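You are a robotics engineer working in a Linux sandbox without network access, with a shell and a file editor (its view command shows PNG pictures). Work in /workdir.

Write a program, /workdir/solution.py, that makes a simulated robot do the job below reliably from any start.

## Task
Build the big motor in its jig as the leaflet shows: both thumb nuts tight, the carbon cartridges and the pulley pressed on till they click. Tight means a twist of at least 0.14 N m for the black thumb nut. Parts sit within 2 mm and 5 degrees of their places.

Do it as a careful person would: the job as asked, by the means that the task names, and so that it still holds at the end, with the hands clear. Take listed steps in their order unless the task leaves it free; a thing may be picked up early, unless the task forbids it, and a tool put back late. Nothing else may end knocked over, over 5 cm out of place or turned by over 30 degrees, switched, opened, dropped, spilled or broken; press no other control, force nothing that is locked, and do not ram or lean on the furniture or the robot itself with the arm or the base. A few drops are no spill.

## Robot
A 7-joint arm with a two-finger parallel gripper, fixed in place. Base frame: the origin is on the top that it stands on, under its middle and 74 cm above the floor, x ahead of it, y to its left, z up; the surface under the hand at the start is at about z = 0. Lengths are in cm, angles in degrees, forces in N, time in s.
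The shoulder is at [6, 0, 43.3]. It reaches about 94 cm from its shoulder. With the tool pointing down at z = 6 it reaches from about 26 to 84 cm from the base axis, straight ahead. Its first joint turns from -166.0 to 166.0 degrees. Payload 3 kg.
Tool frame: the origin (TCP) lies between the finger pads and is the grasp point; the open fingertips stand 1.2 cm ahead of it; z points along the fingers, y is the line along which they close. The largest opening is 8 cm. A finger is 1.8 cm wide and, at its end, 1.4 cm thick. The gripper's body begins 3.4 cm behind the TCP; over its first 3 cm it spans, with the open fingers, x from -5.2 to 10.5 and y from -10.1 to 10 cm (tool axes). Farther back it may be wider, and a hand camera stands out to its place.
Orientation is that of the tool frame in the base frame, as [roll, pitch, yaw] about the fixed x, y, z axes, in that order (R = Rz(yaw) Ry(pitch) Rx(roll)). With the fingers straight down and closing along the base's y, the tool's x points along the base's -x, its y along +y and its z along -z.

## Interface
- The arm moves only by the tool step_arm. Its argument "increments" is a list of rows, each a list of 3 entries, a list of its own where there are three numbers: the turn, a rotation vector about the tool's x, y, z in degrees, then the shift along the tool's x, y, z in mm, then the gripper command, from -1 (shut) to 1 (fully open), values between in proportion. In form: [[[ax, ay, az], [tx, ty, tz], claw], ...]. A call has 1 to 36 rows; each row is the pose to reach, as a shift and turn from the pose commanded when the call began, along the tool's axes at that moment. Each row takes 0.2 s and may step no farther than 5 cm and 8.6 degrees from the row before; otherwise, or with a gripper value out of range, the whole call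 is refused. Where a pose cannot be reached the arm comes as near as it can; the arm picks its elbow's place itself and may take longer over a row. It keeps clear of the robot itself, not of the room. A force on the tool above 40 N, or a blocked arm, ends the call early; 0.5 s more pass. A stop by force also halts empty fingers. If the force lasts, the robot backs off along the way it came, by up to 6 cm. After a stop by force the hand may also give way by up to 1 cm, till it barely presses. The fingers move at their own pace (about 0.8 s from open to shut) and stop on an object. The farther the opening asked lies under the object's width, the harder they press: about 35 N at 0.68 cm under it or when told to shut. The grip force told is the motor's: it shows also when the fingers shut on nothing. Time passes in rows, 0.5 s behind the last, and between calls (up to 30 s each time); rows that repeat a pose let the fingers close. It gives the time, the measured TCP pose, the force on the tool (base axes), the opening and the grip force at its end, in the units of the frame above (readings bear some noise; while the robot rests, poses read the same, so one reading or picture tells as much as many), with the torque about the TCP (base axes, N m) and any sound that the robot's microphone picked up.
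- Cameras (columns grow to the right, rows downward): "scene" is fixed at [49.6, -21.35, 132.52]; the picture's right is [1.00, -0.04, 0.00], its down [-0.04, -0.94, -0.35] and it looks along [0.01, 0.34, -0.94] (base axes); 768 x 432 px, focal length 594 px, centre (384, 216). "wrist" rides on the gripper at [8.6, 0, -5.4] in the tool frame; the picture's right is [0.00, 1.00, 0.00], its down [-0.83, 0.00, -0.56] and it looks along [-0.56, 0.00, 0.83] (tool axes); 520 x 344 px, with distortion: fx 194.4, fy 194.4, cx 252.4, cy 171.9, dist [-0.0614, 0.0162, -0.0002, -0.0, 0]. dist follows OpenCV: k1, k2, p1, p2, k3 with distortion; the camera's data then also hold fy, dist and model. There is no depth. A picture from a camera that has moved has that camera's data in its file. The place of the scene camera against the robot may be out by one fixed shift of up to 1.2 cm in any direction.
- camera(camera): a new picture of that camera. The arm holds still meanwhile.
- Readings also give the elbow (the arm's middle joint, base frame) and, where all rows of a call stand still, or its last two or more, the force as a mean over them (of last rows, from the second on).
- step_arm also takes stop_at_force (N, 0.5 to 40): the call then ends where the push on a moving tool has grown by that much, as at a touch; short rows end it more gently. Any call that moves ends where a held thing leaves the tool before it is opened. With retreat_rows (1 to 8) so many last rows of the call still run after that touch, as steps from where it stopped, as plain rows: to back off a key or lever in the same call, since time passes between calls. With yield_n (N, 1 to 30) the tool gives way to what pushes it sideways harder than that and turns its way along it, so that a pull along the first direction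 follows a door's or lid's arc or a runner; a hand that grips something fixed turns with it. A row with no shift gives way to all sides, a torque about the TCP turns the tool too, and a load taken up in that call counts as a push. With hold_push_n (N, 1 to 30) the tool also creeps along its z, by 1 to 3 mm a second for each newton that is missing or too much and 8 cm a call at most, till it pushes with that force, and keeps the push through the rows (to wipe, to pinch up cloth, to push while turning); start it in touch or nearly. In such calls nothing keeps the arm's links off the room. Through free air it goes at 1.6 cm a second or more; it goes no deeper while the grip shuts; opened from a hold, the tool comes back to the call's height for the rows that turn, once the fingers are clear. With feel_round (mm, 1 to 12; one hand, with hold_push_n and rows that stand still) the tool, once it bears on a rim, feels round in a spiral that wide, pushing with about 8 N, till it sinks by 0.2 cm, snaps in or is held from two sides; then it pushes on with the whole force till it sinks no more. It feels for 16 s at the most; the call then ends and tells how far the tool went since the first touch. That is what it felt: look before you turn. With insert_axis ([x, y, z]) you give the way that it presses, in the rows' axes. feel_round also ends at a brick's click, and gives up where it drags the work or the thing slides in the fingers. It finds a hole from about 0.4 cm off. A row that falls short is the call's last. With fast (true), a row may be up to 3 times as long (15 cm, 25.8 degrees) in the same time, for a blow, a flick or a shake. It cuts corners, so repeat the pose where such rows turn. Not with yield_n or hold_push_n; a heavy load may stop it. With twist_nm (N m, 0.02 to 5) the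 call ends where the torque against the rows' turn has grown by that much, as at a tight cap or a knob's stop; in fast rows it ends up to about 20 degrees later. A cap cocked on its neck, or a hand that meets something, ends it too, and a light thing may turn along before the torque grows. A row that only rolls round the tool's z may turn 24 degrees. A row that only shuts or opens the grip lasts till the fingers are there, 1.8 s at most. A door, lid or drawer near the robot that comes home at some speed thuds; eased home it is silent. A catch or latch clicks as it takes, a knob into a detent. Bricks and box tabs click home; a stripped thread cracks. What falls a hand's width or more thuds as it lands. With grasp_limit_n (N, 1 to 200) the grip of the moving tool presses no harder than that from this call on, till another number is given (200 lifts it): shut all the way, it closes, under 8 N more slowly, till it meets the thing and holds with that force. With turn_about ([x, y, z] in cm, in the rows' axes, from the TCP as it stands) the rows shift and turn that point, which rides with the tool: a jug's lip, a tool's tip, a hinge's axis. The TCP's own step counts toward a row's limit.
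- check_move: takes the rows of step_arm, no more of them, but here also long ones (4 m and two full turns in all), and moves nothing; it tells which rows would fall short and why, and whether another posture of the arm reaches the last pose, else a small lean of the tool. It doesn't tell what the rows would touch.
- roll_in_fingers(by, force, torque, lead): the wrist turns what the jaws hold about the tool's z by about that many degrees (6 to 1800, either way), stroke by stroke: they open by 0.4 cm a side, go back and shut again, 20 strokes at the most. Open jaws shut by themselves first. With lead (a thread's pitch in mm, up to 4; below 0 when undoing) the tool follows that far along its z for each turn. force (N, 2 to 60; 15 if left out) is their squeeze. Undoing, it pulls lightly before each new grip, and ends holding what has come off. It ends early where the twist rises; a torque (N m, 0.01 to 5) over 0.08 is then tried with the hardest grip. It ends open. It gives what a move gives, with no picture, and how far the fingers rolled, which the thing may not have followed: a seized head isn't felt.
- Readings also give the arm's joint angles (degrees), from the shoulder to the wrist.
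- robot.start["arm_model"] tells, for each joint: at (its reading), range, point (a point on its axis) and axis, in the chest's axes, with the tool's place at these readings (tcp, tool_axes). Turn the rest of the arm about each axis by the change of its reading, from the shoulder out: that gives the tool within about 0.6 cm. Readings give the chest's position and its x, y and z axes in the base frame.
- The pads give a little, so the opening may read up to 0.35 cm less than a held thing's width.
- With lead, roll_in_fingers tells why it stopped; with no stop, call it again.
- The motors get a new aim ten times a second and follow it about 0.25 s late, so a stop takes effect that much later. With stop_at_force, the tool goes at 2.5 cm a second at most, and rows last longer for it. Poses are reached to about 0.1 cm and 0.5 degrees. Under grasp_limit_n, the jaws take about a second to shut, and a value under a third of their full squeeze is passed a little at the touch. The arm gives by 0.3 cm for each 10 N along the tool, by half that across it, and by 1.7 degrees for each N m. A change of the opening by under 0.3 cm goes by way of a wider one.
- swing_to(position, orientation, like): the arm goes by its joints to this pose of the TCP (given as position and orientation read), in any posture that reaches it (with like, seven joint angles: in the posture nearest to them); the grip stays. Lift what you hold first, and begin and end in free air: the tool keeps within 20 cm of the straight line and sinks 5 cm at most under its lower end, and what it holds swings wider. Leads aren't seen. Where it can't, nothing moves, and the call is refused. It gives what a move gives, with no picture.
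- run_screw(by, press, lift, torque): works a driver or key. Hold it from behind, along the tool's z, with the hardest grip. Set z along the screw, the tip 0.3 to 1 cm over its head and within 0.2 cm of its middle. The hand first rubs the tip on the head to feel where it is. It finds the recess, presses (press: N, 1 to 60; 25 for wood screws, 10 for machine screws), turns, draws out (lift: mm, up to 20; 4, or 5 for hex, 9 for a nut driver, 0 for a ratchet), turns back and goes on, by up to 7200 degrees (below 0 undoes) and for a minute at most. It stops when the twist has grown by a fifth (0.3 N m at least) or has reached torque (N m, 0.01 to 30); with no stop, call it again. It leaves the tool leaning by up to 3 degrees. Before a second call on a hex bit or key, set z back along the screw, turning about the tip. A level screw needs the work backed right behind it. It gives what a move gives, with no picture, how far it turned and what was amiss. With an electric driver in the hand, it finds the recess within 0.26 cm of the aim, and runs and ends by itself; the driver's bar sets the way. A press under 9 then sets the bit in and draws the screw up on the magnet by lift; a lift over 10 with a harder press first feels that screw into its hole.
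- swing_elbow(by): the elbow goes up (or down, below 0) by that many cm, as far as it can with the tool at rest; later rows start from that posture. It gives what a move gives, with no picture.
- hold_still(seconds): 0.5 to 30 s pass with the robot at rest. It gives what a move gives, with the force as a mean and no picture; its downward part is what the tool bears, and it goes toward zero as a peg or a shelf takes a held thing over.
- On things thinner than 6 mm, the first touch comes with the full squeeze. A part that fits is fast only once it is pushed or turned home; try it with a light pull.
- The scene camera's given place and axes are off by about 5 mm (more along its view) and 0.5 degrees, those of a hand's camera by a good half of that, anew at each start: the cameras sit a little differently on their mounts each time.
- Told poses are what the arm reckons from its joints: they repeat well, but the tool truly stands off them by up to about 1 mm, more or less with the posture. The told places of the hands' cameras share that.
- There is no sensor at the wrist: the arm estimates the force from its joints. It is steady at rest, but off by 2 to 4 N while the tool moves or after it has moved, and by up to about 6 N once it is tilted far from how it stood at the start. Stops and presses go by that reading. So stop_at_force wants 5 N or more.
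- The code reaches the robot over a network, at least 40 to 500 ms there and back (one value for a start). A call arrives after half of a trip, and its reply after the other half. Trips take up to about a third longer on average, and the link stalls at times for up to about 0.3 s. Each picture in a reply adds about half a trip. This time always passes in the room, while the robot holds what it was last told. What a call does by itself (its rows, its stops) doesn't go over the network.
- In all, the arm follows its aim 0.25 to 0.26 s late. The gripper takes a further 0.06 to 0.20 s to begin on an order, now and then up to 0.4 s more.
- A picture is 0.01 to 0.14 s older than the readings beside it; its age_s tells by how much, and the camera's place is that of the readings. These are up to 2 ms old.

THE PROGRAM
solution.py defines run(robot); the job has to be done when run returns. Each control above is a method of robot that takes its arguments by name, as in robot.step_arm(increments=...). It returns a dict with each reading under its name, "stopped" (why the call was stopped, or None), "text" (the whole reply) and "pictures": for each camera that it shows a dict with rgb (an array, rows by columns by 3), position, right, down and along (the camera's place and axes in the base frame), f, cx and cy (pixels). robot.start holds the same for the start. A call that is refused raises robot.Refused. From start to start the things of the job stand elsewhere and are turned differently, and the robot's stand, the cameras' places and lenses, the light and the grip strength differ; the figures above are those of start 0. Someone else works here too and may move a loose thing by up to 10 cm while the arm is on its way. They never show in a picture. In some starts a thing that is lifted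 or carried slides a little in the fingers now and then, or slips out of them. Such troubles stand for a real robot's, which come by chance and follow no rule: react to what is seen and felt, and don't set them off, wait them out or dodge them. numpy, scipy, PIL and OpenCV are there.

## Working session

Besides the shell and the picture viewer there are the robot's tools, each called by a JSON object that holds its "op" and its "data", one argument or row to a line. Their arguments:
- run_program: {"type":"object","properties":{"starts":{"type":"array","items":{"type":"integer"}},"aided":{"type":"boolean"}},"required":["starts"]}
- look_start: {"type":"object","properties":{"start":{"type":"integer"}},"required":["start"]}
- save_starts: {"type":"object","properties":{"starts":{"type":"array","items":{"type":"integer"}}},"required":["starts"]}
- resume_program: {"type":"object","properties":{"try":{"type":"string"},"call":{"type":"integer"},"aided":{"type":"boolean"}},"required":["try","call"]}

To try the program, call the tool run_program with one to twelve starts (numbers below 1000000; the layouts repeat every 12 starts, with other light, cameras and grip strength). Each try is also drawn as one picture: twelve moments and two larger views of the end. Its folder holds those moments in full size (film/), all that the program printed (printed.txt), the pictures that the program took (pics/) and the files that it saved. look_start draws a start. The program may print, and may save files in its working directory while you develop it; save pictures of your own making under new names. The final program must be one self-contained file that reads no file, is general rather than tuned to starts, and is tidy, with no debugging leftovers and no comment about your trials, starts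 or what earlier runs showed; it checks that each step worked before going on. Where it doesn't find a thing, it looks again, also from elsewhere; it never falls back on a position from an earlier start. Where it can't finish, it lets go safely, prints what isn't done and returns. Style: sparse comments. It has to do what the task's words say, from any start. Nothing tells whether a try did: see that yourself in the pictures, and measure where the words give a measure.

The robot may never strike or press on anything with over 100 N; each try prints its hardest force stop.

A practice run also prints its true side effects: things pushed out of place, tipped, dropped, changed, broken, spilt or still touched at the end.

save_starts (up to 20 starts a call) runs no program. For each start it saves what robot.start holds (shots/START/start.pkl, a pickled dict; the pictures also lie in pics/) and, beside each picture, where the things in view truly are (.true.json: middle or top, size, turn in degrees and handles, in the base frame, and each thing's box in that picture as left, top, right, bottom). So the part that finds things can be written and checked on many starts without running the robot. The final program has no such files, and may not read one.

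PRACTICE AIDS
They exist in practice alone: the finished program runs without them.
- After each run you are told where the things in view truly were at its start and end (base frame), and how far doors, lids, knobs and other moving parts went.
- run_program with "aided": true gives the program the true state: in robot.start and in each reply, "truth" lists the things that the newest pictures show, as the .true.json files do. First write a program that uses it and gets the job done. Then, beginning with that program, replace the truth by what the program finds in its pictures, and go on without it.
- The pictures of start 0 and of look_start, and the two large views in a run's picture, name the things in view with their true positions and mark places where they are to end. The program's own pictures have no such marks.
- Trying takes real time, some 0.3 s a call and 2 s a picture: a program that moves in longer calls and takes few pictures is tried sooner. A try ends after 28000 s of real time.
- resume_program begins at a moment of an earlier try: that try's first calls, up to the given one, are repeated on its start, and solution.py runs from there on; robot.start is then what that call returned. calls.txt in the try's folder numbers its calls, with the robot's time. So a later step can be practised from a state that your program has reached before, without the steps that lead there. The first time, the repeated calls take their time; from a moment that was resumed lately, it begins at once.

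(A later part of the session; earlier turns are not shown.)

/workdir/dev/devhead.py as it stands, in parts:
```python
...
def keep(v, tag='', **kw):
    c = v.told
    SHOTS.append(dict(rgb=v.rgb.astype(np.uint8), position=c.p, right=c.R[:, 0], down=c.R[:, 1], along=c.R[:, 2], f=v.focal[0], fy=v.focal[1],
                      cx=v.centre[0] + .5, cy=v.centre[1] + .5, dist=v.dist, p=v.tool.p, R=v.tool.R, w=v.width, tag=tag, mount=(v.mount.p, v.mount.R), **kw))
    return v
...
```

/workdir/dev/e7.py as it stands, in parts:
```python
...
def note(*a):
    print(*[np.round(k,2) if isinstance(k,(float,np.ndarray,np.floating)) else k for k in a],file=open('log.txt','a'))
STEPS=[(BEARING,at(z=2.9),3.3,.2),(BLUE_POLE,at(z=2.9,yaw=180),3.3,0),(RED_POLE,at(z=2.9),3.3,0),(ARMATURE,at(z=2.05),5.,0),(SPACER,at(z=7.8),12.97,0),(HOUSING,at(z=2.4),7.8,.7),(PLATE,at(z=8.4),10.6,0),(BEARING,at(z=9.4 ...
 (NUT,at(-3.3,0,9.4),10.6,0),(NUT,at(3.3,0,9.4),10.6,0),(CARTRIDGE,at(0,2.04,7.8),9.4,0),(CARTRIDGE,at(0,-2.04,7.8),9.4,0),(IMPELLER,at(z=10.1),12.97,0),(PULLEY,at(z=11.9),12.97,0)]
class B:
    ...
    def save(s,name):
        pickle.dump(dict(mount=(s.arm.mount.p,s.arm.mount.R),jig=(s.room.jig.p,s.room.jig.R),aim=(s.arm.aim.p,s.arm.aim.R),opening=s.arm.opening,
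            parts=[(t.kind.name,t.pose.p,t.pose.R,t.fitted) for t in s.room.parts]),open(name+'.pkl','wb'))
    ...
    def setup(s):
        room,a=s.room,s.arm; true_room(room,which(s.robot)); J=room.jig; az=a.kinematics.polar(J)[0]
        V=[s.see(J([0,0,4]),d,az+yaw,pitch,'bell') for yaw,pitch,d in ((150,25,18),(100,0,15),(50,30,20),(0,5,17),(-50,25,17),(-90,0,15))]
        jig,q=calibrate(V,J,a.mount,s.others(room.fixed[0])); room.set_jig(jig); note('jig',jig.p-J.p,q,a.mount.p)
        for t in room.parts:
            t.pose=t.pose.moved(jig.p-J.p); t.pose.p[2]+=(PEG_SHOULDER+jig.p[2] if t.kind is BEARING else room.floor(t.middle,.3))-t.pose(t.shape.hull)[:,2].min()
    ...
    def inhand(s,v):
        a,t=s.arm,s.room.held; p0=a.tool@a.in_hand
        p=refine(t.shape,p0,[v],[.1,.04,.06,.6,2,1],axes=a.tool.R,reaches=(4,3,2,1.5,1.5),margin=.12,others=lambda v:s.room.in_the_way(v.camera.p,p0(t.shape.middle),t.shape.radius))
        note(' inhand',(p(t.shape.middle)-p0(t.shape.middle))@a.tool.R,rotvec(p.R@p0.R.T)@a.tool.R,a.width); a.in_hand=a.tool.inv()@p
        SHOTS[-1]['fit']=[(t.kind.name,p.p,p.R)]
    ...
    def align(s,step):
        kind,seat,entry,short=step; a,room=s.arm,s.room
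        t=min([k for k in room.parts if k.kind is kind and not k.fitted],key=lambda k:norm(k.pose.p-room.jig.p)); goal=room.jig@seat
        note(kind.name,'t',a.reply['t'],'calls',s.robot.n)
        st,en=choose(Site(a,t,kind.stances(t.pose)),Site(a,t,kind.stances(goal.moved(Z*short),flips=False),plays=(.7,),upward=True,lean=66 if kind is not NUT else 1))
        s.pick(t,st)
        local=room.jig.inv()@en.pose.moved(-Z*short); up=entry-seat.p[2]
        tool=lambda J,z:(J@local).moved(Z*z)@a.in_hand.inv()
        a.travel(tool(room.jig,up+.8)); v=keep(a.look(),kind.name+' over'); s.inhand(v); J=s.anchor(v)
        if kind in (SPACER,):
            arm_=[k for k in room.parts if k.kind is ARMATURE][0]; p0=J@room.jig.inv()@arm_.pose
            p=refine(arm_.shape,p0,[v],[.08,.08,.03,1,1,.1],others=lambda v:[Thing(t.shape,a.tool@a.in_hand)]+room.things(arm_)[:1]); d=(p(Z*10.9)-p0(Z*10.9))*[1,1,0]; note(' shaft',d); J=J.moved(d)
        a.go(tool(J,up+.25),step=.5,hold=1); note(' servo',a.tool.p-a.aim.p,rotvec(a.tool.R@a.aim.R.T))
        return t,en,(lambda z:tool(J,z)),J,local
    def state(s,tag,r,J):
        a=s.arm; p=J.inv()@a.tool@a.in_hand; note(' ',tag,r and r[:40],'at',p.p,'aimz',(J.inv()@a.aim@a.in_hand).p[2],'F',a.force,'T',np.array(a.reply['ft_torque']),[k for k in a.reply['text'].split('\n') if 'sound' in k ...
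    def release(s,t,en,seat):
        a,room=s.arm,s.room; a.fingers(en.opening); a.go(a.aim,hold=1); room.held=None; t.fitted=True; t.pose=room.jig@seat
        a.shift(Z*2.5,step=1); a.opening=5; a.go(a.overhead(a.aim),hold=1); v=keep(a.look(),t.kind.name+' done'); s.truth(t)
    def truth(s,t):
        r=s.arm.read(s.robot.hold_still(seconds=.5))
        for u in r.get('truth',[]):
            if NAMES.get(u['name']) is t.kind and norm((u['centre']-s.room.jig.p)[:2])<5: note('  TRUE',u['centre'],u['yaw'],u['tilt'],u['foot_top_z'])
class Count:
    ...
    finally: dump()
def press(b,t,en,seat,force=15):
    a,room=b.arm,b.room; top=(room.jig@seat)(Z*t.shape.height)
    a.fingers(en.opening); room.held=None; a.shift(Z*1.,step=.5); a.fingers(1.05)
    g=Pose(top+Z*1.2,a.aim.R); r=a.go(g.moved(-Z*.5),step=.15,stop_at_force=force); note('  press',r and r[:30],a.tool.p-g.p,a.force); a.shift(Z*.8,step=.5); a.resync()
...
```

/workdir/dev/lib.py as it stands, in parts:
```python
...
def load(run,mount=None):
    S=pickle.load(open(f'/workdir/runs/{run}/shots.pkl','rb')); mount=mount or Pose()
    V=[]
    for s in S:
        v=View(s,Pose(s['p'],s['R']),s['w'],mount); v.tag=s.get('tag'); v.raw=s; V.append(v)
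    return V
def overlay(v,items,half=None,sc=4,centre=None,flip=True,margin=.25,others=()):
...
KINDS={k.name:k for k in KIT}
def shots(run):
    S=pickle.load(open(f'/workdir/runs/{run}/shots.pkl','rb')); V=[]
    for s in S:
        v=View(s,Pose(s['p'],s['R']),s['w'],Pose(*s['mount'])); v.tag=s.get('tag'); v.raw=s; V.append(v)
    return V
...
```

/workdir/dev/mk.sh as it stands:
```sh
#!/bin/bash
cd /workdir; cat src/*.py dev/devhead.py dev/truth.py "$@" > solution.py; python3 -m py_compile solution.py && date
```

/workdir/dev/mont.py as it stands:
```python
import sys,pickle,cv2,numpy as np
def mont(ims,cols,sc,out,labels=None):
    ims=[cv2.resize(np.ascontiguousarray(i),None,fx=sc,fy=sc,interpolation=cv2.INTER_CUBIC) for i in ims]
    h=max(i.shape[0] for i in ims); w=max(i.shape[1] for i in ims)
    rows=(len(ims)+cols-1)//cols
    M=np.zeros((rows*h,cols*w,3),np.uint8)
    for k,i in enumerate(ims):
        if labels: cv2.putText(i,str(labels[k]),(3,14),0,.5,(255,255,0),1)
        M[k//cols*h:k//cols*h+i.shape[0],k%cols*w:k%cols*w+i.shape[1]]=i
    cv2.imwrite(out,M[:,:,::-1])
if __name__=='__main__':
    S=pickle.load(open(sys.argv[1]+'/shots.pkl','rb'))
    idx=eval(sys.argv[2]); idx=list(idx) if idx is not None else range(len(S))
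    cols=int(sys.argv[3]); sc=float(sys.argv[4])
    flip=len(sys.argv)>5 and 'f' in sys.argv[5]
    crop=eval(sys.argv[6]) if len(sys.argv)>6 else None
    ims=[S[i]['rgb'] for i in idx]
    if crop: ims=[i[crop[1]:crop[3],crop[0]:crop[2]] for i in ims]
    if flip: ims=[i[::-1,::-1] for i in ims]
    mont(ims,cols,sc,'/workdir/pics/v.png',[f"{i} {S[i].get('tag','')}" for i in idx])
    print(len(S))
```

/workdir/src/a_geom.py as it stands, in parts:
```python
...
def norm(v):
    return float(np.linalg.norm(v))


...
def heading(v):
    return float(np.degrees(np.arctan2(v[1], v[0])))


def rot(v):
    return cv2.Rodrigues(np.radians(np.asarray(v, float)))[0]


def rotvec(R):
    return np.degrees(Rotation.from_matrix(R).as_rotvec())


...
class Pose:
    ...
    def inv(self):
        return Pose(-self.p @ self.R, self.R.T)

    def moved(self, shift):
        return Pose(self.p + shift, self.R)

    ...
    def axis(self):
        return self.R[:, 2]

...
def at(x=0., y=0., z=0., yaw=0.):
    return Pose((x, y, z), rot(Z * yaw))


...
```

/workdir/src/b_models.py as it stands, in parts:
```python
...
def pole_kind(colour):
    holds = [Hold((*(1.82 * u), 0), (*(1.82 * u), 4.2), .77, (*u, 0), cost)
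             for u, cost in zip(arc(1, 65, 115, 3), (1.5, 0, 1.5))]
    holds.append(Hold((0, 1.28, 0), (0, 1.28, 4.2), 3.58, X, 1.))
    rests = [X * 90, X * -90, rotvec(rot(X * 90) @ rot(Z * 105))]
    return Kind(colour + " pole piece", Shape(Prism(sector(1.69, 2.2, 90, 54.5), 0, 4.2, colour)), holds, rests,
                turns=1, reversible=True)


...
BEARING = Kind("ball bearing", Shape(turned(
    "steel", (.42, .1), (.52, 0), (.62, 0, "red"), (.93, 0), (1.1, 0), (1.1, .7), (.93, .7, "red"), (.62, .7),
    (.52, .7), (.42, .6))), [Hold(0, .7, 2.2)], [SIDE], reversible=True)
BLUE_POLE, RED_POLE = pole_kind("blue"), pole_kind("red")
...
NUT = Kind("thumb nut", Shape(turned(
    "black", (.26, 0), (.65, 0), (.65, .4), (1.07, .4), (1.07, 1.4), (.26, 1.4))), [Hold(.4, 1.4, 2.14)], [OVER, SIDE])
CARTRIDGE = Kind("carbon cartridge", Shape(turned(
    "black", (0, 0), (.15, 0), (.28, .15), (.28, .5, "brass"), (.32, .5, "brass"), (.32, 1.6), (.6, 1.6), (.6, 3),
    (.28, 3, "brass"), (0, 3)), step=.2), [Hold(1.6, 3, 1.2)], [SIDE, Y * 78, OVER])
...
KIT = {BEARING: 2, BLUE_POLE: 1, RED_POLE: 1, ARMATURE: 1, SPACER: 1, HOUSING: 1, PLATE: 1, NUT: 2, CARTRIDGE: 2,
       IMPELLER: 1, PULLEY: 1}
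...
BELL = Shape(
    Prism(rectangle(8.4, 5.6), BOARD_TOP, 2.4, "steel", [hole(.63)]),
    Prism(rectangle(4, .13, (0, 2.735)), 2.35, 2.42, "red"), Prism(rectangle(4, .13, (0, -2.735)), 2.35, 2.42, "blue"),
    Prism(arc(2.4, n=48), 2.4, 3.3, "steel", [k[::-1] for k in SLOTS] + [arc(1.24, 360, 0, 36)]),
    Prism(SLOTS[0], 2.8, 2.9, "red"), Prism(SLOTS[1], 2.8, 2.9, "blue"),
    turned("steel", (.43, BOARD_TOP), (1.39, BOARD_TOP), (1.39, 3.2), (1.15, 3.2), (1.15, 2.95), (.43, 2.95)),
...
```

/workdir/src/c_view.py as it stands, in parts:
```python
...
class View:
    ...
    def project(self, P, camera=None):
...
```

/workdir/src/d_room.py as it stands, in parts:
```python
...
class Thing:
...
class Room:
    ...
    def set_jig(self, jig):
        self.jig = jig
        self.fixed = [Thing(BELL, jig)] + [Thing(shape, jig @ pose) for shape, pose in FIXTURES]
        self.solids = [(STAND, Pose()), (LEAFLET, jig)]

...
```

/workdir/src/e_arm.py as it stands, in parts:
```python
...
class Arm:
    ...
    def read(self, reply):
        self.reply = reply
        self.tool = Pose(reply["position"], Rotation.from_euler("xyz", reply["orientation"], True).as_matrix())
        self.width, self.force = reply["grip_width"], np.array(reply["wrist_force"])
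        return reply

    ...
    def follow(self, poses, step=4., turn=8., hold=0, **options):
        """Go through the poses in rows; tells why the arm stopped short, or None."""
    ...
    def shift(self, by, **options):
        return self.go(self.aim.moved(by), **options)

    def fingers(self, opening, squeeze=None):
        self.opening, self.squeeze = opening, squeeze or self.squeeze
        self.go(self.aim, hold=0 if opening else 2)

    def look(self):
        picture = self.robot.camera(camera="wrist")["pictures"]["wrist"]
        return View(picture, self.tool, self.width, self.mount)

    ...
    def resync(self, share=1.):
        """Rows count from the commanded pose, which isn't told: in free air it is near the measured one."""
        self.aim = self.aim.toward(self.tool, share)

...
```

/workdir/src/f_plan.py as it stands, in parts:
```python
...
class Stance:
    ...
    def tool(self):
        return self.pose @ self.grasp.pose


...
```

View /workdir/start0/pics/000_scene.png

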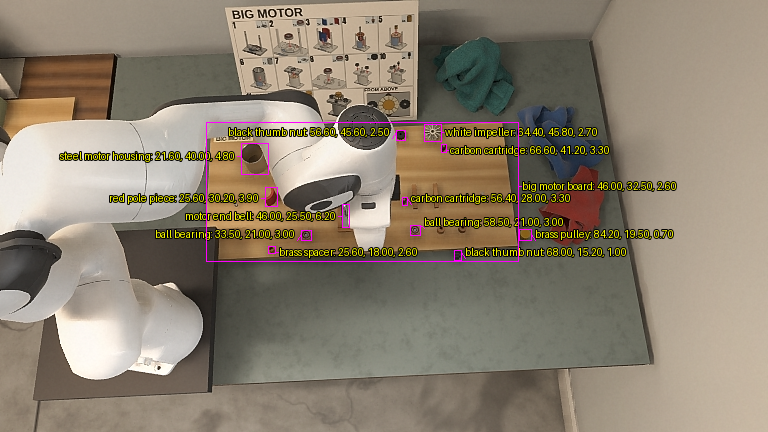

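```bash
cd /workdir; cat runs/011_start38/log.txt | cut -c1-220 | head -120; tail -5 runs/011_start38/calls.txt | cut -c1-200; wc -l runs/011_start38/calls.txt
```

```text
jig [-0.05  0.15  0.02] 0.68 [ 0.06  0.03 -0.37]
ball bearing t 23.9 calls 18
 pick [0.06 0.03 0.03] [0.01 0.01 0.  ] ov 0.39 lean 0.0
 grip None [ 0.04 -0.   -0.01] [ 0.07 -0.03 -0.01] 2.11 12.9 [ 0.4 -1.8  2.5]
 inhand [ 0.01  0.02 -0.01] [ 0.09 -0.23  0.  ] 2.11
 inhand [ 0.02 -0.01 -0.02] [0.08 0.18 0.  ] 2.11
 anchor [-0.    0.01 -0.08] -0.03
 servo [ 0.05 -0.03 -0.02] [-0.15  0.07  0.18]
  down None at [ 0.08 -0.01  3.17] aimz 3.1 F [ 0.6 -0.7  2.4] T [ 0.09 -0.09  0.07] []
  press stopped in row 8: the force on [ 0.13 -0.01  0.07] [ 0.4 -1.   1.6]
  TRUE [51.0, 15.5, 3.3] 3.0 0 [2.9, 3.6]
blue pole piece t 69.5 calls 45
 pick [-0.08 -0.01  0.01] [-0.01  0.02  0.  ] ov 1.2 lean 0.0
 grip None [ 0.04 -0.01 -0.01] [ 0.04 -0.01 -0.01] 0.77 13.7 [-1.4 -1.4  0.9]
 inhand [-0.02 -0.04 -0.01] [-0.22  1.39 -0.49] 0.77
 inhand [ 0.05  0.16 -0.01] [-0.22 -0.84  0.54] 0.77
 anchor [-0.01  0.01 -0.05] 0.01
 servo [-0.07  0.07 -0.04] [ 0.19 -0.01 -0.08]
  probe 0:(0.01,-0.06,0.38) -0.05:(0.02,-0.06,0.39) -0.1:(-0.02,-0.18,0.39) -0.15:(-0.04,-0.21,0.40) 0.05:(-0.00,0.01,0.38) 0.1:(-0.02,0.01,0.37) 0.15:(-0.02,0.06,0.18)
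  probe -0.1:(-0.14,-0.08,0.38) -0.2:(-0.23,-0.08,0.41) 0.1:(0.06,-0.11,0.39) 0.2:(0.16,-0.14,0.37)
 inhand [ 0.06  0.04 -0.01] [-0.37  1.79  0.32] 0.77
  down stopped in row 6: the force on the tool  at [-0.03  0.11  3.27] aimz 3.26 F [-1.  -2.2  0.6] T [0.26 0.03 0.05] []
  rub0.07,0 None at [0.07 0.1  3.26] aimz 3.07 F [-0.7 -2.8  5. ] T [ 0.16 -0.22  0.05] []
  rub0.07,120 None at [0.07 0.1  3.27] aimz 3.07 F [-0.8 -1.3  4.7] T [ 0.23 -0.34  0.02] []
  rub0.07,240 None at [0.07 0.09 3.26] aimz 3.07 F [-2.6 -2.1  5.4] T [ 0.25 -0.15  0.04] []
  rub0.14,0 None at [0.11 0.25 3.28] aimz 3.07 F [ 1.  -3.   5.2] T [ 0.29 -0.1   0.13] []
  rub0.14,120 None at [-0.02  0.12  3.29] aimz 3.07 F [-1.2 -0.6  5.1] T [0.29 0.05 0.11] []
  rub0.14,240 None at [0.13 0.09 3.05] aimz 3.07 F [-2.9 -3.4 -0.2] T [ 0.19 -0.19  0.28] []
  down None at [0.14 0.06 2.78] aimz 2.6 F [-3.2 -3.8  3.6] T [ 0.18 -0.05  0.14] []
  TRUE [51.0, 14.0, 4.9] 2.0 0 [2.8, 7.0]
red pole piece t 138.9 calls 98
 pick [ 0.05 -0.03  0.  ] [-0.01  0.    0.  ] ov 1.2 lean 0.0
 grip None [-0.04  0.06 -0.01] [-0.04  0.05  0.  ] 0.79 15.0 [-0.1 -1.1  1.8]
 inhand [-0.02  0.08 -0.01] [ 0.62  1.4  -0.07] 0.79
 inhand [0.03 0.04 0.  ] [ 0.11  0.22 -0.41] 0.79
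 anchor [ 0.03  0.03 -0.06] -0.08
 servo [-0.01  0.06 -0.02] [-0.22 -0.16  0.02]
  probe 0:(0.00,0.06,0.19) -0.05:(0.04,-0.05,0.38) -0.1:(0.05,-0.03,0.39) -0.15:(0.08,-0.13,0.37) 0.05:(0.00,0.10,0.17) 0.1:(0.00,0.11,0.15) 0.15:(0.06,0.21,0.16)
  probe -0.1:(-0.05,0.03,0.34) -0.2:(-0.14,0.08,0.32) 0.1:(0.08,0.05,0.14) 0.2:(0.17,0.05,0.35)
 inhand [ 0.03 -0.03 -0.01] [ 0.46  0.98 -0.84] 0.79
  down stopped in row 7: the force on the tool  at [0.03 0.03 3.11] aimz 3.1 F [ 0.1 -0.6  1.8] T [0.04 0.03 0.02] []
  rub0.07,0 None at [0.08 0.05 3.07] aimz 2.91 F [ 1.5 -2.   3.3] T [ 0.03 -0.22  0.03] []
  TRUE [50.8, 16.9, 5.1] 4.0 7 [2.8, 7.4]
armature t 194.6 calls 145
 pick [ 0.04  0.01 -0.04] [-0.03 -0.02  0.  ] ov 1.75 lean 0.0
 grip None [-0.05  0.01  0.02] [-0.06  0.01  0.02] 0.77 29.9 [ 0.   0.5 -0.7]
 inhand [-0.01  0.14 -0.05] [ 0.14 -0.14  0.01] 0.77
 inhand [ 0.02 -0.01 -0.03] [-0.16  0.38 -0.  ] 0.77
 anchor [ 0.05 -0.02  0.01] 0.01
 servo [0.08 0.02 0.05] [-0.3   0.07  0.09]
  down stopped in row 12: the force on the tool at [-0.01 -0.03  3.45] aimz 3.45 F [-1.1 -1.2 -2.7] T [ 0.12 -0.05  0.24] []
  rub0.07,0 None at [0.01 0.01 3.24] aimz 3.25 F [-1.6 -1.5 -1.1] T [ 0.12 -0.15  0.07] []
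  down stopped in row 8: the force on the tool  at [-0.    0.    2.13] aimz 2.13 F [-1.4 -0.4 -1.9] T [ 0.01 -0.14  0.07] []
  TRUE [51.0, 15.5, 7.5] 90.0 0 [2.1, 13.0]
brass spacer t 228.2 calls 169
 pick [ 0.01  0.   -0.  ] [-0.01  0.01 -0.  ] ov 0.76 lean 0.0
 grip None [-0.03  0.01 -0.02] [-0.04  0.01 -0.01] 1.22 12.8 [-0.6 -3.3  2.1]
 inhand [-0.07  0.03 -0.03] [ 0.08 -0.47  0.  ] 1.22
 inhand [-0.01  0.03 -0.  ] [ 0.08 -0.14  0.  ] 1.22
 anchor [ 0.04 -0.03 -0.02] 0.0
 shaft [0.02 0.01 0.  ]
 servo [ 0.03 -0.01 -0.05] [0.3  0.09 0.16]
  down stopped in row 29: the force on the tool at [0.04 0.04 7.79] aimz 7.79 F [-0.1 -0.8  1.8] T [ 0.04 -0.15  0.1 ] []
  TRUE [51.0, 15.5, 8.6] 72.0 0 [7.8, 9.3]
motor housing t 262.8 calls 191
 pick [ 0.03 -0.04  0.  ] [ 0.    0.01 -0.  ] ov 0.52 lean 12.0
 grip None [ 0.01 -0.01  0.03] [ 0.03 -0.01  0.03] 5.16 21.2 [0.9 0.2 1.2]
 inhand [-0.1   0.06  0.03] [0.12 0.03 0.09] 5.16
 inhand [-0.02 -0.01 -0.06] [0.01 0.31 0.01] 5.16
 anchor [-0.05  0.    0.  ] 0.07
 servo [0.02 0.03 0.01] [0.2  0.05 0.07]
  down stopped in row 21: the force on the tool at [0.01 0.06 4.41] aimz 4.41 F [-0.2 -2.1  0.3] T [ 0.19 -0.08 -0.09] []
  rub0.07,0 None at [-0.01  0.04  4.23] aimz 4.21 F [ 0.4 -1.9 -0.5] T [0.16 0.09 0.  ] []
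  down stopped in row 4: the force on the tool  at [-0.07  0.04  3.9 ] aimz 3.9 F [-1.6 -2.2  2.2] T [ 0.17 -0.19  0.04] []
  TRUE [51.0, 15.3, 6.6] -29.0 7 [3.2, 10.1]
end plate t 302.7 calls 215
 pick [-0.    0.    0.09] [-0.03  0.    0.03] ov 0.76 lean 0.0
 grip None [-0.02  0.01 -0.04] [-0.01 -0.02 -0.02] 5.4 23.1 [-1.9 -1.9  0.7]
 inhand [-0.01  0.09 -0.08] [-0.17 -0.09 -0.15] 5.4
 inhand [ 0.04 -0.01  0.06] [-0.05  0.34  0.06] 5.4
 anchor [ 0.06 -0.02 -0.01] 0.1
 servo [-0.02 -0.02  0.01] [ 0.03 -0.2  -0.23]
  down stopped in row 7: the force on the tool  at [ 9.000e-02 -1.000e-02  1.001e+01] aimz 10.01 F [-1.2 -2.   1.5] T [ 0.06 -0.06 -0.07] []
  rub0.07,0 None at [0.05 0.04 9.97] aimz 9.81 F [-1.7 -3.   6.2] T [ 0.28 -0.14  0.09] []
  rub0.07,120 None at [-0.07 -0.02  9.96] aimz 9.81 F [-1.4 -1.8  4.2] T [ 0.26 -0.12 -0.03] []
  rub0.07,240 None at [ 0.03 -0.01  9.96] aimz 9.81 F [-1.5 -1.8  3.8] T [ 0.2  -0.09  0.06] []
  rub0.14,0 None at [-0.02  0.06  9.95] aimz 9.81 F [-1.2 -1.8  2.7] T [ 0.08 -0.19 -0.1 ] []
  rub0.14,120 None at [-0.09 -0.05  9.91] aimz 9.81 F [-1.  -0.4  2.7] T [ 0.11 -0.17  0.06] []
  rub0.14,240 None at [ 0.06 -0.04  9.9 ] aimz 9.81 F [-5.4 -2.4  4.1] T [ 0.22 -0.18 -0.03] []
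  rub0.21,0 None at [-0.08  0.1   9.9 ] aimz 9.81 F [ 0.5 -3.   2.9] T [0.01 0.01 0.02] []
  rub0.21,120 None at [-0.1  -0.09  9.86] aimz 9.81 F [1.9 2.  0.9] T [-0.1   0.07  0.02] []
  down stopped in row 3: the force on the tool  at [-0.11 -0.09  9.86] aimz 9.86 F [1.5 0.6 1.1] T [-0.02  0.17  0.05] []
  TRUE [50.9, 15.4, 10.2] 0.0 8 [9.1, 11.3]
ball bearing t 342.1 calls 246
 pick [0.04 0.02 0.03] [0. 0. 0.] ov 0.58 lean 0.0
 grip None [ 0.02 -0.05  0.03] [ 0.03 -0.06  0.03] 2.16 14.0 [-1.  -0.7  1.2]
 inhand [-0.06  0.02 -0.05] [ 0.01 -0.91  0.  ] 2.16
 inhand [ 0.03 -0.   -0.  ] [-0.06  0.44 -0.  ] 2.16
 anchor [ 0.02 -0.01  0.03] -0.06
 servo [ 0.06 -0.06  0.02] [-0.16  0.01 -0.1 ]
  down stopped in row 5: the force on the tool  at [7.000e-02 1.000e-02 1.299e+01] aimz 12.99 F [-0.5 -2.2  0.3] T [ 0.11 -0.09  0.09] []
  rub0.07,0 None at [2.000e-02 1.000e-02 1.287e+01] aimz 12.79 F [-0.1 -2.6  2.5] T [ 0.09 -0.13  0.13] []
  rub0.07,120 None at [-0.03 -0.12 12.85] aimz 12.79 F [-0.7 -1.7 -0.4] T [ 0.1  -0.05  0.15] []
  down stopped in row 4: the force on the tool  at [ 0.07 -0.02 12.59] aimz 12.59 F [-1.5 -2.6 -0.1] T [ 0.12 -0.12  0.12] []
  press stopped in row 22: the force o [ 0.15 -0.    1.28] [-0.9  1.4  2.1]
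  TRUE [50.9, 15.3, 11.0] -9.0 0 [10.7, 11.4]
  TRUE [51.0, 15.5, 3.3] 3.0 0 [2.9, 3.6]
end 276
272 382.9 s step_arm
273 384.1 s step_arm
274 385.1 s step_arm
275 385.2 s camera
276 386.4 s hold_still
276 runs/011_start38/calls.txt
```

View /workdir/runs/011_start38/film.png

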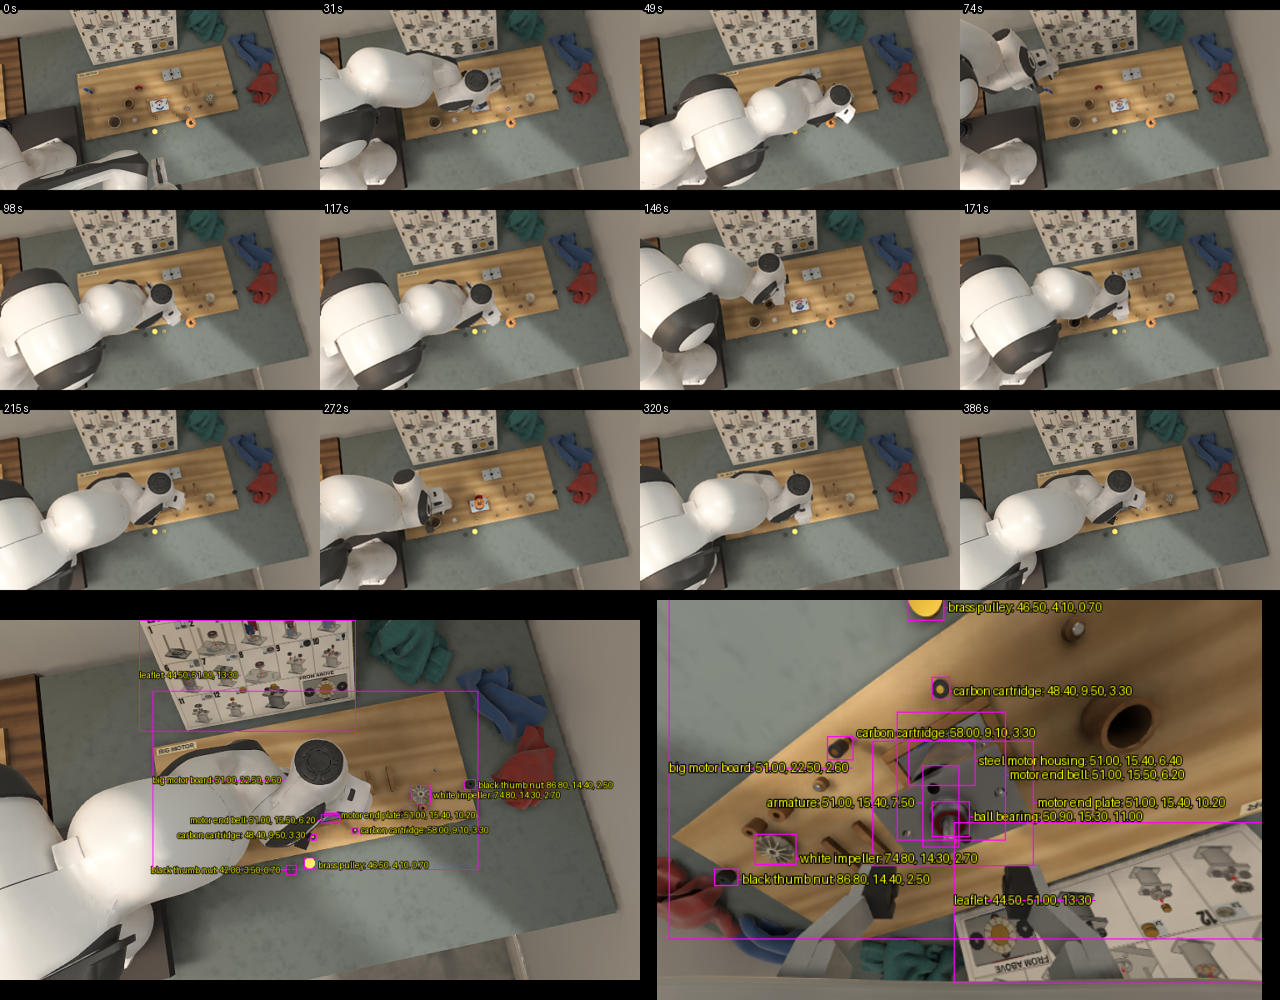

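```bash
cd /workdir; cat > dev/q1.py <<'E'
exec(open('/workdir/dev/lib.py').read())
for run in ('010_start43','010_start46','011_start38','011_start43','011_start46'):
    print(run)
    for v in shots(run):
        if 'fit' in v.raw and v.tag.endswith('over') and v.width>.3:
            n,p,R=v.raw['fit'][0]; k=KINDS[n]; h=v.tool.inv()@Pose(p,R)
            zs=-h.p[2]/h.R[2,2]
            c=h((0,0,zs))
            print(f'  {n[:10]:10s} axis at TCP level x={c[0]:.2f} y={c[1]:.2f}  tilt',np.round(np.degrees(h.axis[:2]),1),'yaw %.1f'%heading(h.R[:,0]),'w',v.width)
E
python3 dev/q1.py
```

```text
010_start43
  ball beari axis at TCP level x=-0.06 y=-0.03  tilt [0.1 0.1] yaw -179.9 w 2.18
  red pole p axis at TCP level x=-0.03 y=1.90  tilt [-0.2 -0.1] yaw -24.2 w 0.69
010_start46
  ball beari axis at TCP level x=-0.06 y=-0.08  tilt [-1.7 -0.1] yaw 180.0 w 2.18
  armature   axis at TCP level x=-0.11 y=-0.07  tilt [-0.7 -0.1] yaw -179.9 w 0.78
  brass spac axis at TCP level x=0.11 y=-0.03  tilt [0.5 0.5] yaw 179.9 w 1.18
  motor hous axis at TCP level x=0.05 y=-0.07  tilt [-0.2  0.8] yaw 180.0 w 5.18
  end plate  axis at TCP level x=0.03 y=-0.13  tilt [0.  0.5] yaw -179.8 w 5.38
  ball beari axis at TCP level x=0.12 y=-0.06  tilt [-0.5 -0.5] yaw 179.3 w 2.13
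011_start38
  ball beari axis at TCP level x=0.07 y=0.09  tilt [-0.   0.1] yaw -179.7 w 2.11
  blue pole  axis at TCP level x=-0.04 y=1.91  tilt [-0.7 -0.4] yaw 25.3 w 0.77
  red pole p axis at TCP level x=-0.10 y=-1.72  tilt [-1.7  0.7] yaw 179.7 w 0.79
  armature   axis at TCP level x=-0.03 y=0.07  tilt [-0.1 -0.1] yaw -179.9 w 0.77
  brass spac axis at TCP level x=-0.07 y=0.02  tilt [0.6 0.2] yaw 179.9 w 1.22
  motor hous axis at TCP level x=-0.01 y=0.09  tilt [11.6  0.3] yaw -179.8 w 5.16
  end plate  axis at TCP level x=0.02 y=0.10  tilt [-0.4 -0.4] yaw 179.9 w 5.4
  ball beari axis at TCP level x=-0.05 y=0.07  tilt [ 0.7 -0. ] yaw -180.0 w 2.16
011_start43
  ball beari axis at TCP level x=-0.01 y=-0.04  tilt [ 0.1 -0.2] yaw 179.8 w 2.15
  red pole p axis at TCP level x=-0.10 y=1.95  tilt [-0.3  0.2] yaw -22.7 w 0.76
  armature   axis at TCP level x=0.06 y=0.01  tilt [6.1 0.1] yaw -179.8 w 0.76
  brass spac axis at TCP level x=-0.09 y=-0.06  tilt [0.2 0.3] yaw 180.0 w 1.22
  end plate  axis at TCP level x=-0.09 y=-0.03  tilt [ 0.7 -0.1] yaw -180.0 w 5.38
011_start46
  ball beari axis at TCP level x=-0.12 y=-0.08  tilt [-1.9  0.1] yaw 179.9 w 2.18
  blue pole  axis at TCP level x=-0.00 y=1.86  tilt [-0.3  0.4] yaw 0.8 w 0.78
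  red pole p axis at TCP level x=-0.01 y=1.93  tilt [-0.3  0.6] yaw 0.3 w 0.78
  armature   axis at TCP level x=0.01 y=-0.06  tilt [-0.7  0.2] yaw -179.8 w 0.78
  motor hous axis at TCP level x=-0.06 y=-0.09  tilt [-0.4  0.3] yaw -180.0 w 5.21
```

```bash
cd /workdir; for r in 010_start43 010_start46 011_start43 011_start46; do echo $r; awk '/pole piece t/{p=1} /^armature t/{p=0} p' runs/$r/log.txt | grep -E "pole|probe|down|TRUE|grip" | cut -c1-200; done
```

```text
010_start43
blue pole piece t 60.7 calls 39
 grip stopped in row 4: the force on [ 0.01 -0.04  1.28] [ 0.   -0.03  1.29] 0.03 0.2 [0.6 0.7 0.1]
  down None at [-0.04 -0.02  2.51] aimz 2.5 F [ 0.8 -0.4  0.6] T [0.22 0.21 0.  ] []
red pole piece t 89.8 calls 60
 grip None [-0.02 -0.03 -0.04] [-0.01 -0.03 -0.05] 0.73 20.3 [0.5 0.1 1.4]
  down stopped in row 4: the force on the tool  at [ 0.04 -0.03  3.35] aimz 3.35 F [ 1.6 -0.9  0.3] T [ 0.12  0.16 -0.13] []
  down None at [0.48 0.15 2.78] aimz 2.6 F [ 2.1 -4.  12. ] T [-0.21  0.21  0.12] []
  TRUE [50.6, 27.2, 5.3] 8.0 7 [3.0, 7.6]
010_start46
blue pole piece t 56.7 calls 39
 grip stopped in row 4: the force on [-0.11  0.05  1.32] [-0.08  0.03  1.37] 0.0 27.3 [0.2 0.7 2. ]
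  down None at [0.04 0.04 2.5 ] aimz 2.5 F [-0.2  0.1  0.7] T [0.04 0.05 0.  ] []
red pole piece t 82.8 calls 60
 grip None [-0.03  0.04 -0.06] [-0.03  0.04 -0.06] 0.81 13.5 [-0.1  0.7  1.6]
  down None at [ 0.03 -0.01  2.44] aimz 2.5 F [1.  0.3 0.6] T [ 0.11  0.12 -0.02] []
011_start43
blue pole piece t 68.6 calls 45
 grip None [ 0.02 -0.02  0.01] [ 0.02 -0.02  0.  ] 0.79 19.1 [ 0.8 -0.2 -0.5]
red pole piece t 94.6 calls 61
 grip None [-0.03  0.01  0.02] [-0.03  0.01  0.01] 0.76 19.6 [ 0.3 -0.4  0.7]
  probe 0:(-0.03,0.06,0.23) -0.05:(-0.02,0.06,0.23) -0.1:(0.01,-0.07,0.20) -0.15:(0.02,-0.06,0.44) 0.05:(-0.03,0.13,0.25) 0.1:(-0.01,0.16,0.24) 0.15:(-0.02,0.18,0.28)
  probe -0.1:(-0.11,0.08,0.24) -0.2:(-0.20,0.07,0.45) 0.1:(0.09,0.06,0.27) 0.2:(0.28,0.08,0.42)
  down stopped in row 7: the force on the tool  at [0.02 0.06 3.21] aimz 3.19 F [0.2 1.8 2.1] T [-0.08  0.06  0.04] []
  down stopped in row 3: the force on the tool  at [-0.04 -0.07  2.85] aimz 2.85 F [0.3 0.4 0.9] T [-0.07 -0.01  0.  ] []
  TRUE [50.9, 27.0, 4.9] 1.0 0 [2.8, 7.0]
011_start46
blue pole piece t 64.3 calls 45
 grip None [0.01 0.04 0.04] [-0.01 -0.01  0.03] 0.81 15.2 [0.2 0.5 0. ]
  probe 0:(0.03,-0.08,0.23) -0.05:(0.01,-0.07,0.24) -0.1:(-0.02,-0.12,0.22) -0.15:(0.02,-0.20,0.17) 0.05:(-0.02,0.01,0.23) 0.1:(-0.03,-0.00,0.24) 0.15:(0.01,0.10,0.25)
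  probe -0.1:(-0.05,-0.09,0.23) -0.2:(-0.20,-0.06,0.21) 0.1:(0.08,-0.04,0.22) 0.2:(0.17,-0.12,0.45)
  down stopped in row 7: the force on the tool  at [-0.02  0.04  3.12] aimz 3.11 F [ 1.5 -0.8  0.5] T [ 0.08  0.15 -0.07] []
  TRUE [45.9, 24.1, 5.1] -4.0 7 [2.8, 7.4]
red pole piece t 131.3 calls 95
 grip None [0.   0.03 0.02] [0.01 0.03 0.02] 0.78 15.4 [1.8 0.  1. ]
  probe 0:(0.01,0.09,0.21) -0.05:(-0.05,0.01,0.19) -0.1:(-0.01,-0.02,0.19) -0.15:(0.05,-0.02,0.37) 0.05:(-0.02,0.13,0.25) 0.1:(-0.00,0.15,0.18) 0.15:(-0.01,0.20,0.20)
  probe -0.1:(-0.08,0.09,0.21) -0.2:(-0.17,0.06,0.19) 0.1:(0.10,0.02,0.37) 0.2:(0.23,0.01,0.36)
  down stopped in row 7: the force on the tool  at [ 0.01 -0.04  3.31] aimz 3.3 F [ 0.2 -0.1  1.1] T [ 0.19  0.1  -0.06] []
  down stopped in row 3: the force on the tool  at [-0.04  0.09  3.15] aimz 3.15 F [ 2.1 -0.4  1.7] T [ 0.24  0.17 -0.04] []
  TRUE [46.0, 27.2, 5.2] 2.0 0 [3.1, 7.3]
```

```bash
cd /workdir; cat > dev/q2.py <<'E'
exec(open('/workdir/dev/lib.py').read())
ims=[]
for run,tags in (('011_start38',['ball bearing done']),('011_start43',['ball bearing done']),('011_start46',['ball bearing done','blue pole piece done','red pole piece done']),('011_start38',['blue pole piece done'])):
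    st=pickle.load(open(f'/workdir/runs/{run}/state0.pkl','rb')); J=Pose(*st['jig']); V=shots(run)
    for t in tags:
        v=[v for v in V if v.tag==t][0]
        ims.append(overlay(v,[(BELL,at(0,0,-900))],half=52,sc=4.5,centre=v.project(J((0,0,3.5)))))
im=np.vstack([np.hstack(ims[:3]),np.hstack(ims[3:6])]); cv2.imwrite('/workdir/pics/v.png',im[...,::-1])
E
python3 dev/q2.py; ls runs/00[4-8]_start4 | head -30; cat dev/m4.py | head -30
```

```text
runs/004_start4:
calls.txt
film
film.png
pics
printed.txt
shots.pkl
solution.py

runs/005_start4:
calls.txt
film
film.png
pics
printed.txt
shots.pkl
solution.py

runs/006_start4:
calls.txt
film
film.png
pics
printed.txt
shots.pkl
solution.py

runs/007_start4:
calls.txt
film
from lib import *
from scipy.spatial import cKDTree
mount=Pose(*pickle.load(open('mount4.pkl','rb')))
V=load('005_start4',mount); V8=load('008_start4',mount)
def hole(x,y,r): return arc(r,360,0,20,(x,y))
def sector(Ri,Ro,mid,a): return np.vstack([arc(Ro,mid-a,mid+a,14),arc(Ri,mid+a,mid-a,14)])
def bell(zp=2.4,R=2.42,zt=3.3,Ri=1.62,Ro=2.25,a=57,zs=2.9,rc=1.24,rp=1.14,zf=2.9,rh=.43,xr=3.3,rr=.2,rt=.25,z1=9.3,sl=2.,L=8.4,W=5.6):
    sw=.13
    return Shape(Prism(rectangle(L,W),1.8,zp,'s',[hole(0,0,rh+.2)]),
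      Prism(rectangle(2*sl,sw,(0,W/2-sw/2)),zp-.05,zp+.02,'r'),Prism(rectangle(2*sl,sw,(0,-W/2+sw/2)),zp-.05,zp+.02,'b'),
      Prism(arc(R,n=48),zp,zt,'s',[sector(Ri,Ro,90,a)[::-1],sector(Ri,Ro,270,a)[::-1],arc(rc,360,0,36)]),
      Prism(sector(Ri,Ro,90,a),zs-.1,zs,'r'),Prism(sector(Ri,Ro,270,a),zs-.1,zs,'b'),
      Lathe([(rh,1.8,'s'),(rc+.15,1.8,'s'),(rc+.15,zt-.1,'s'),(rp,zt-.1,'s'),(rp,zf,'s'),(rh,zf,'s')]),
      *[Lathe([(0,zp,'s'),(rr,zp,'s'),(rr,z1,'s'),(rt,z1,'s'),(rt,10.5,'s'),(rt-.1,10.6,'s'),(0,10.6,'s')],(x,0)) for x in (-xr,xr)])
def plate(a=3.3,b=1.85,r1=.33,r2=.35,h=1.,R=1.35,ri=1.13,zf=1.,rc=.67,zt=1.4): 
    return Shape(Prism(rectangle(8.6,5.4),0,h,'s',[hole(a,0,r1),hole(-a,0,r1),hole(0,b,r2),hole(0,-b,r2),hole(0,0,ri+.1)]),Lathe([(rc,0,'s'),(R,0,'s'),(R,zt,'s'),(ri,zt,'s'),(ri,zf,'s'),(rc,zf,'s')]))
def pole(Ro=2.2,Ri=1.7,a=56,h=4.2): return Shape(Prism(sector(Ri,Ro,90,a),0,h,'r'))
def armature(R=2.25,zd=5.7,td=.3,rb=.86,rc=1.5,z0=2.3,z1=5.,rs=.4):
    return Shape(Lathe([(0,0,'s'),(.3,0,'s'),(rs,.1,'s'),(rs,z0,'s'),(rc,z0,'s'),(rc,z1,'s'),(.6,z1,'s'),(.6,zd-td,'s'),(R,zd-td,'s'),(R,zd,'s'),(rb,zd,'k'),(rs,zd,'s'),(rs,10.8,'s'),(.28,10.9,'s'),(0,10.9,'s')]))
def housing(R=2.65,Ri=2.47): return Shape(Lathe([(Ri,0,'s'),(R,0,'s'),(R,6,'s'),(Ri,6,'s')]))
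def nut(R=1.02,rh=.27,rc=.66,hc=.4): return Shape(Lathe([(rh,0,'k'),(rc,0,'k'),(rc,hc,'k'),(R,hc,'k'),(R,1.4,'k'),(rh,1.4,'k')]))
import inspect
def shapefit(fn,views,po,dof=3):
    P0={k:v.default for k,v in inspect.signature(fn).parameters.items()}; par=dict(P0)
    for reach in (3,2,1.5,1.5,1.2):
        sh=fn(**par); alts=[fn(**{**par,k:par[k]+(.04 if par[k]<30 else 1)}) for k in par]
        A=[];b=[];W=[]
        for v in views:
            P,uv,n=seen_edges(v,sh,po); d,w=find_edges(v,uv,n,reach); eye=po.local(v.camera.p)
            def near(s):
```

View /workdir/pics/v.png

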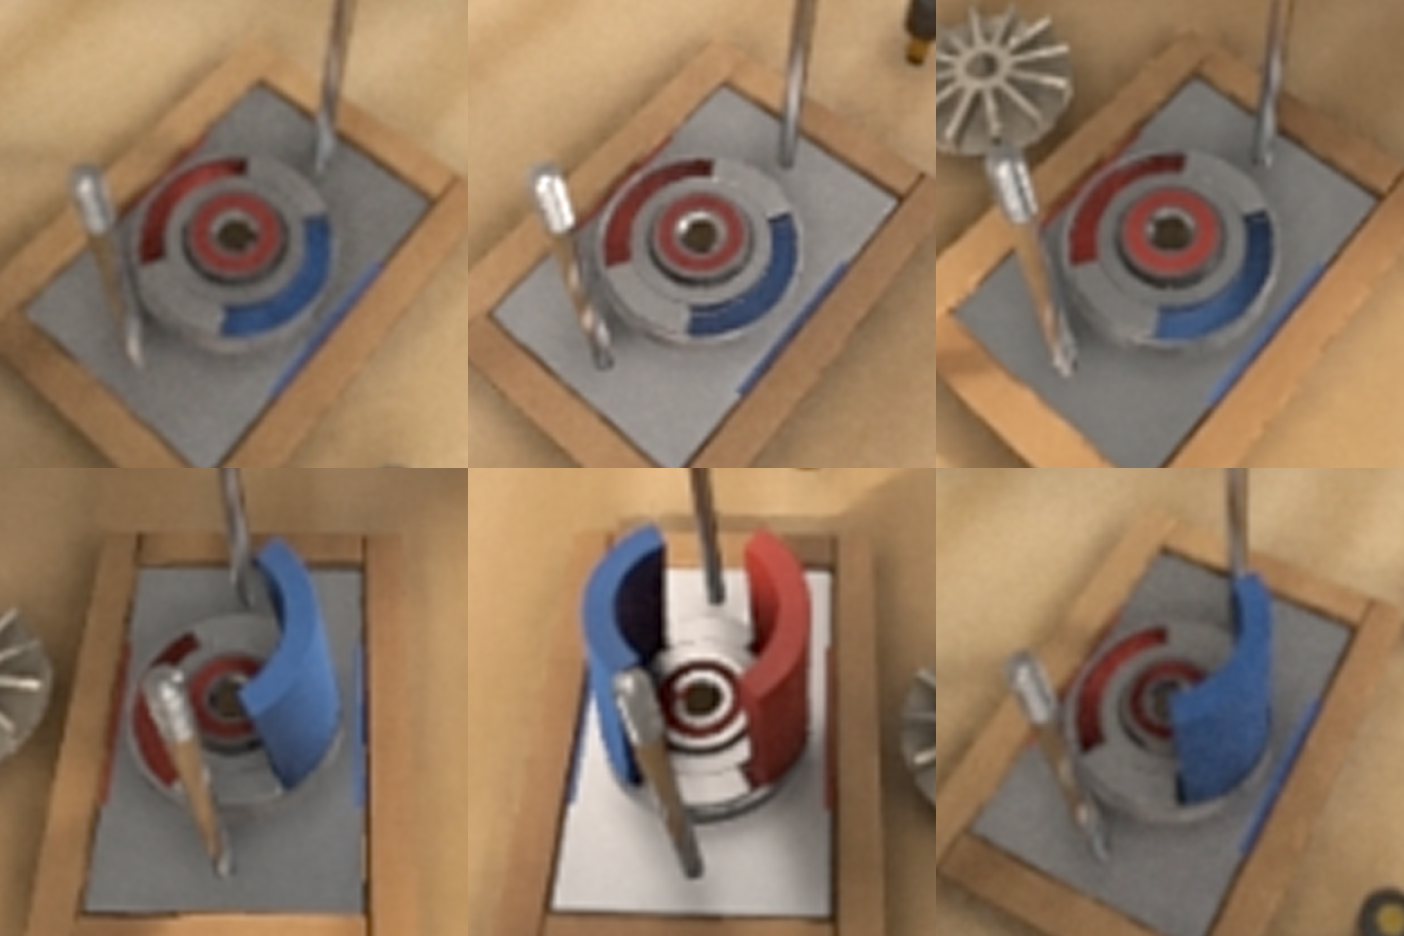

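```bash
cd /workdir; python3 - <<'E'
s=open('dev/e7.py').read()
i=s.index('def press(')
s=s[:i]
s=s.replace("(BLUE_POLE,at(z=2.9,yaw=180),3.3,0),(RED_POLE,at(z=2.9),3.3,0)","(BLUE_POLE,at(z=2.8,yaw=180),3.3,0),(RED_POLE,at(z=2.8),3.3,0)")
s=s.replace("        a.go(tool(J,up+.25),step=.5,hold=1); note(' servo',a.tool.p-a.aim.p,rotvec(a.tool.R@a.aim.R.T))\n","        s.settle(tool(J,up+.5)); s.settle(tool(J,up+.2))\n")
s=s.replace("    def state(s,","""    def settle(s,g):
        a=s.arm; out=[]
        for k in range(3):
            a.go(g,step=.5,hold=1); e=a.tool.p-g.p; out.append(e); 
            if norm(e[:2])<.035: break
            a.aim=a.aim.moved(.8*e*[1,1,.5])
        note(' settle',*out)
    def load(s,path):
        d=pickle.load(open(path,'rb')); a=s.arm; a.mount.p,a.mount.R=d['mount']; s.room.set_jig(Pose(*d['jig'])); a.opening=d['opening']; K={k.name:k for k in KIT}
        for n,p,R,f in d['parts']:
            t=Thing(K[n].shape,Pose(p,R),K[n]); t.fitted=f; s.room.parts.append(t)
    def state(s,""")
s=s.replace("[k for k in a.reply['text'].split('\\n') if 'sound' in k or 'click' in k]","a.reply.get('sound') or '',[k[:90] for k in a.reply['text'].split('\\n') if 'sound' in k or 'click' in k]")
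s=s.replace("note('  TRUE',u['centre']","note('  TRUE',np.round(s.room.jig.local(u['centre']),2)")
s+='''
def press(b,t,en,seat,force=15,opening=1.05,deep=.5):
    a,room=b.arm,b.room; top=(room.jig@seat)(Z*t.shape.height)
    a.fingers(en.opening); room.held=None; a.shift(Z*(top[2]+1.7-a.tool.p[2]),step=.5); a.fingers(opening)
    g=Pose(top+Z*1.2,a.aim.R); b.settle(g.moved(Z*.5)); r=a.go(g.moved(-Z*deep),step=.1,stop_at_force=force); note('  press',r and r[:30],a.tool.p-g.p,a.force,a.reply['text'][-200:] if force>15 else ''); a.shift(Z*.8,step=.5); a.resync()
def insert(b,step,tool,J,goal,slack=.2):
    a=b.arm; seat=step[1].p[2]
    r=a.go(tool(goal-.3*(goal==0)),step=.2,stop_at_force=7); z=b.state('down',r,J)
    for rep in range(3):
      for rad,ang in [(r,k) for r in (.07,.14,.21) for k in (0,120,240)]:
        if z<seat+goal+slack: return z
        if rad==.07 and ang==0: c=tool(z-seat-.2); z0=z
        a.follow([c.moved(rot(Z*(ang+k))@X*rad) for k in (0,40,80,120)]); z=b.state(f'rub{rad},{ang}',None,J)
        if z<z0-.13:
            a.resync(); r=a.shift(Z*(seat+goal-z-.3*(goal==0)),step=.2,stop_at_force=7); z=b.state('down',r,J); break
      else: return z
    return z
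def pole(b,step,tool,J,local):
    a=b.arm; out=(J@local).R[:,1]; seat=2.8
    b.settle(tool(.65).moved(out*.22))
    r=a.go(tool(.05).moved(out*.22),step=.1,stop_at_force=6); z0=b.state('land',r,J)
    for k in (.1,0,-.08,-.16,-.24):
        a.go(tool(max(z0-seat-.18,-.1)).moved(out*k),step=.06,hold=1); z=b.state(f'slide{k}',None,J)
        if z<z0-.1 or z<seat+.08: break
    a.resync(); r=a.shift(Z*(seat-z-.25),step=.1,stop_at_force=10); z=b.state('down',r,J)
    b.inhand(keep(a.look(),'seated'))
def nut(b,t,en,step,tool,J):
    a,robot=b.arm,b.robot
    r=a.go(tool(0),step=.15,stop_at_force=6); z=b.state('down',r,J); b.truth(t); home=a.tool
    for k in range(40):
        rep=a.read(robot.roll_in_fingers(by=80 if k<6 else 360,force=15,torque=.2,lead=1.)); a.aim=a.tool
        note('  roll',rep['t'],a.tool.p-home.p,rotvec(home.R.T@a.tool.R),a.width,rep['stopped'],rep['text'][:330].replace('\\n',' | ') if k in (0,6) or rep['stopped'] else ''); b.truth(t)
        a.opening=a.width
        if rep['stopped'] or 'twist' in rep['text'] and 'rose' in rep['text']: break
        a.go(Pose(a.tool.p,home.R))
        if a.tool.p[2]<home.p[2]-1.4: break
def go(robot):
    b=B(robot); a=b.arm
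    if RESUME: b.load(RESUME[0])
    else: b.setup()
    for i,step in list(enumerate(STEPS))[RESUME[1] if RESUME else 0:LAST]:
        b.save(f'state{i}'); note('STATE',i,robot.n)
        t,en,tool,J,local=b.align(step); kind=step[0]
        if a.width<.3: note('LOST'); return
        if kind in (RED_POLE,BLUE_POLE): pole(b,step,tool,J,local)
        elif kind is NUT: nut(b,t,en,step,tool,J)
        elif kind is BEARING: insert(b,step,tool,J,step[3],.25 if i==0 else .45)
        else: insert(b,step,tool,J,step[3],.3 if kind is CARTRIDGE else .2)
        if kind is BEARING: press(b,t,en,step[1])
        b.release(t,en,step[1])
    b.save(f'state{LAST}'); note('end',robot.n)
RESUME=('/workdir/runs/011_start38/state1.pkl',1); LAST=8
'''
open('dev/e8.py','w').write(s)
E
sed -i 's/turns=1, reversible=True)/turns=1, reversible=True, squeeze=30.)/' src/b_models.py
dev/mk.sh dev/e8.py; sed -n 40,48p runs/011_start38/calls.txt; python3 dev/fake.py "[38]" 2>&1 | tail -5 || true; ls shots | tr '\n' ' '
```

```text
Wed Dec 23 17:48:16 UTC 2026
40 64.8 s step_arm
41 65.8 s step_arm
42 67.0 s step_arm
43 68.2 s step_arm
44 68.3 s camera
45 69.5 s hold_still
46 70.5 s check_move
47 74.1 s step_arm
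48 74.2 s camera
                                             ~~~~^^^
  File "/workdir/dev/fake.py", line 7, in __init__
    s.start=pickle.load(open(f'/workdir/shots/{n}/start.pkl','rb'))
                        ~~~~^^^^^^^^^^^^^^^^^^^^^^^^^^^^^^^^^^^^^^
FileNotFoundError: [Errno 2] No such file or directory: '/workdir/shots/38/start.pkl'
0 1 10 11 12 13 14 15 16 17 18 19 2 20 21 22 23 24 25 26 27 28 29 3 30 31 4 5 6 7 8 9 
```

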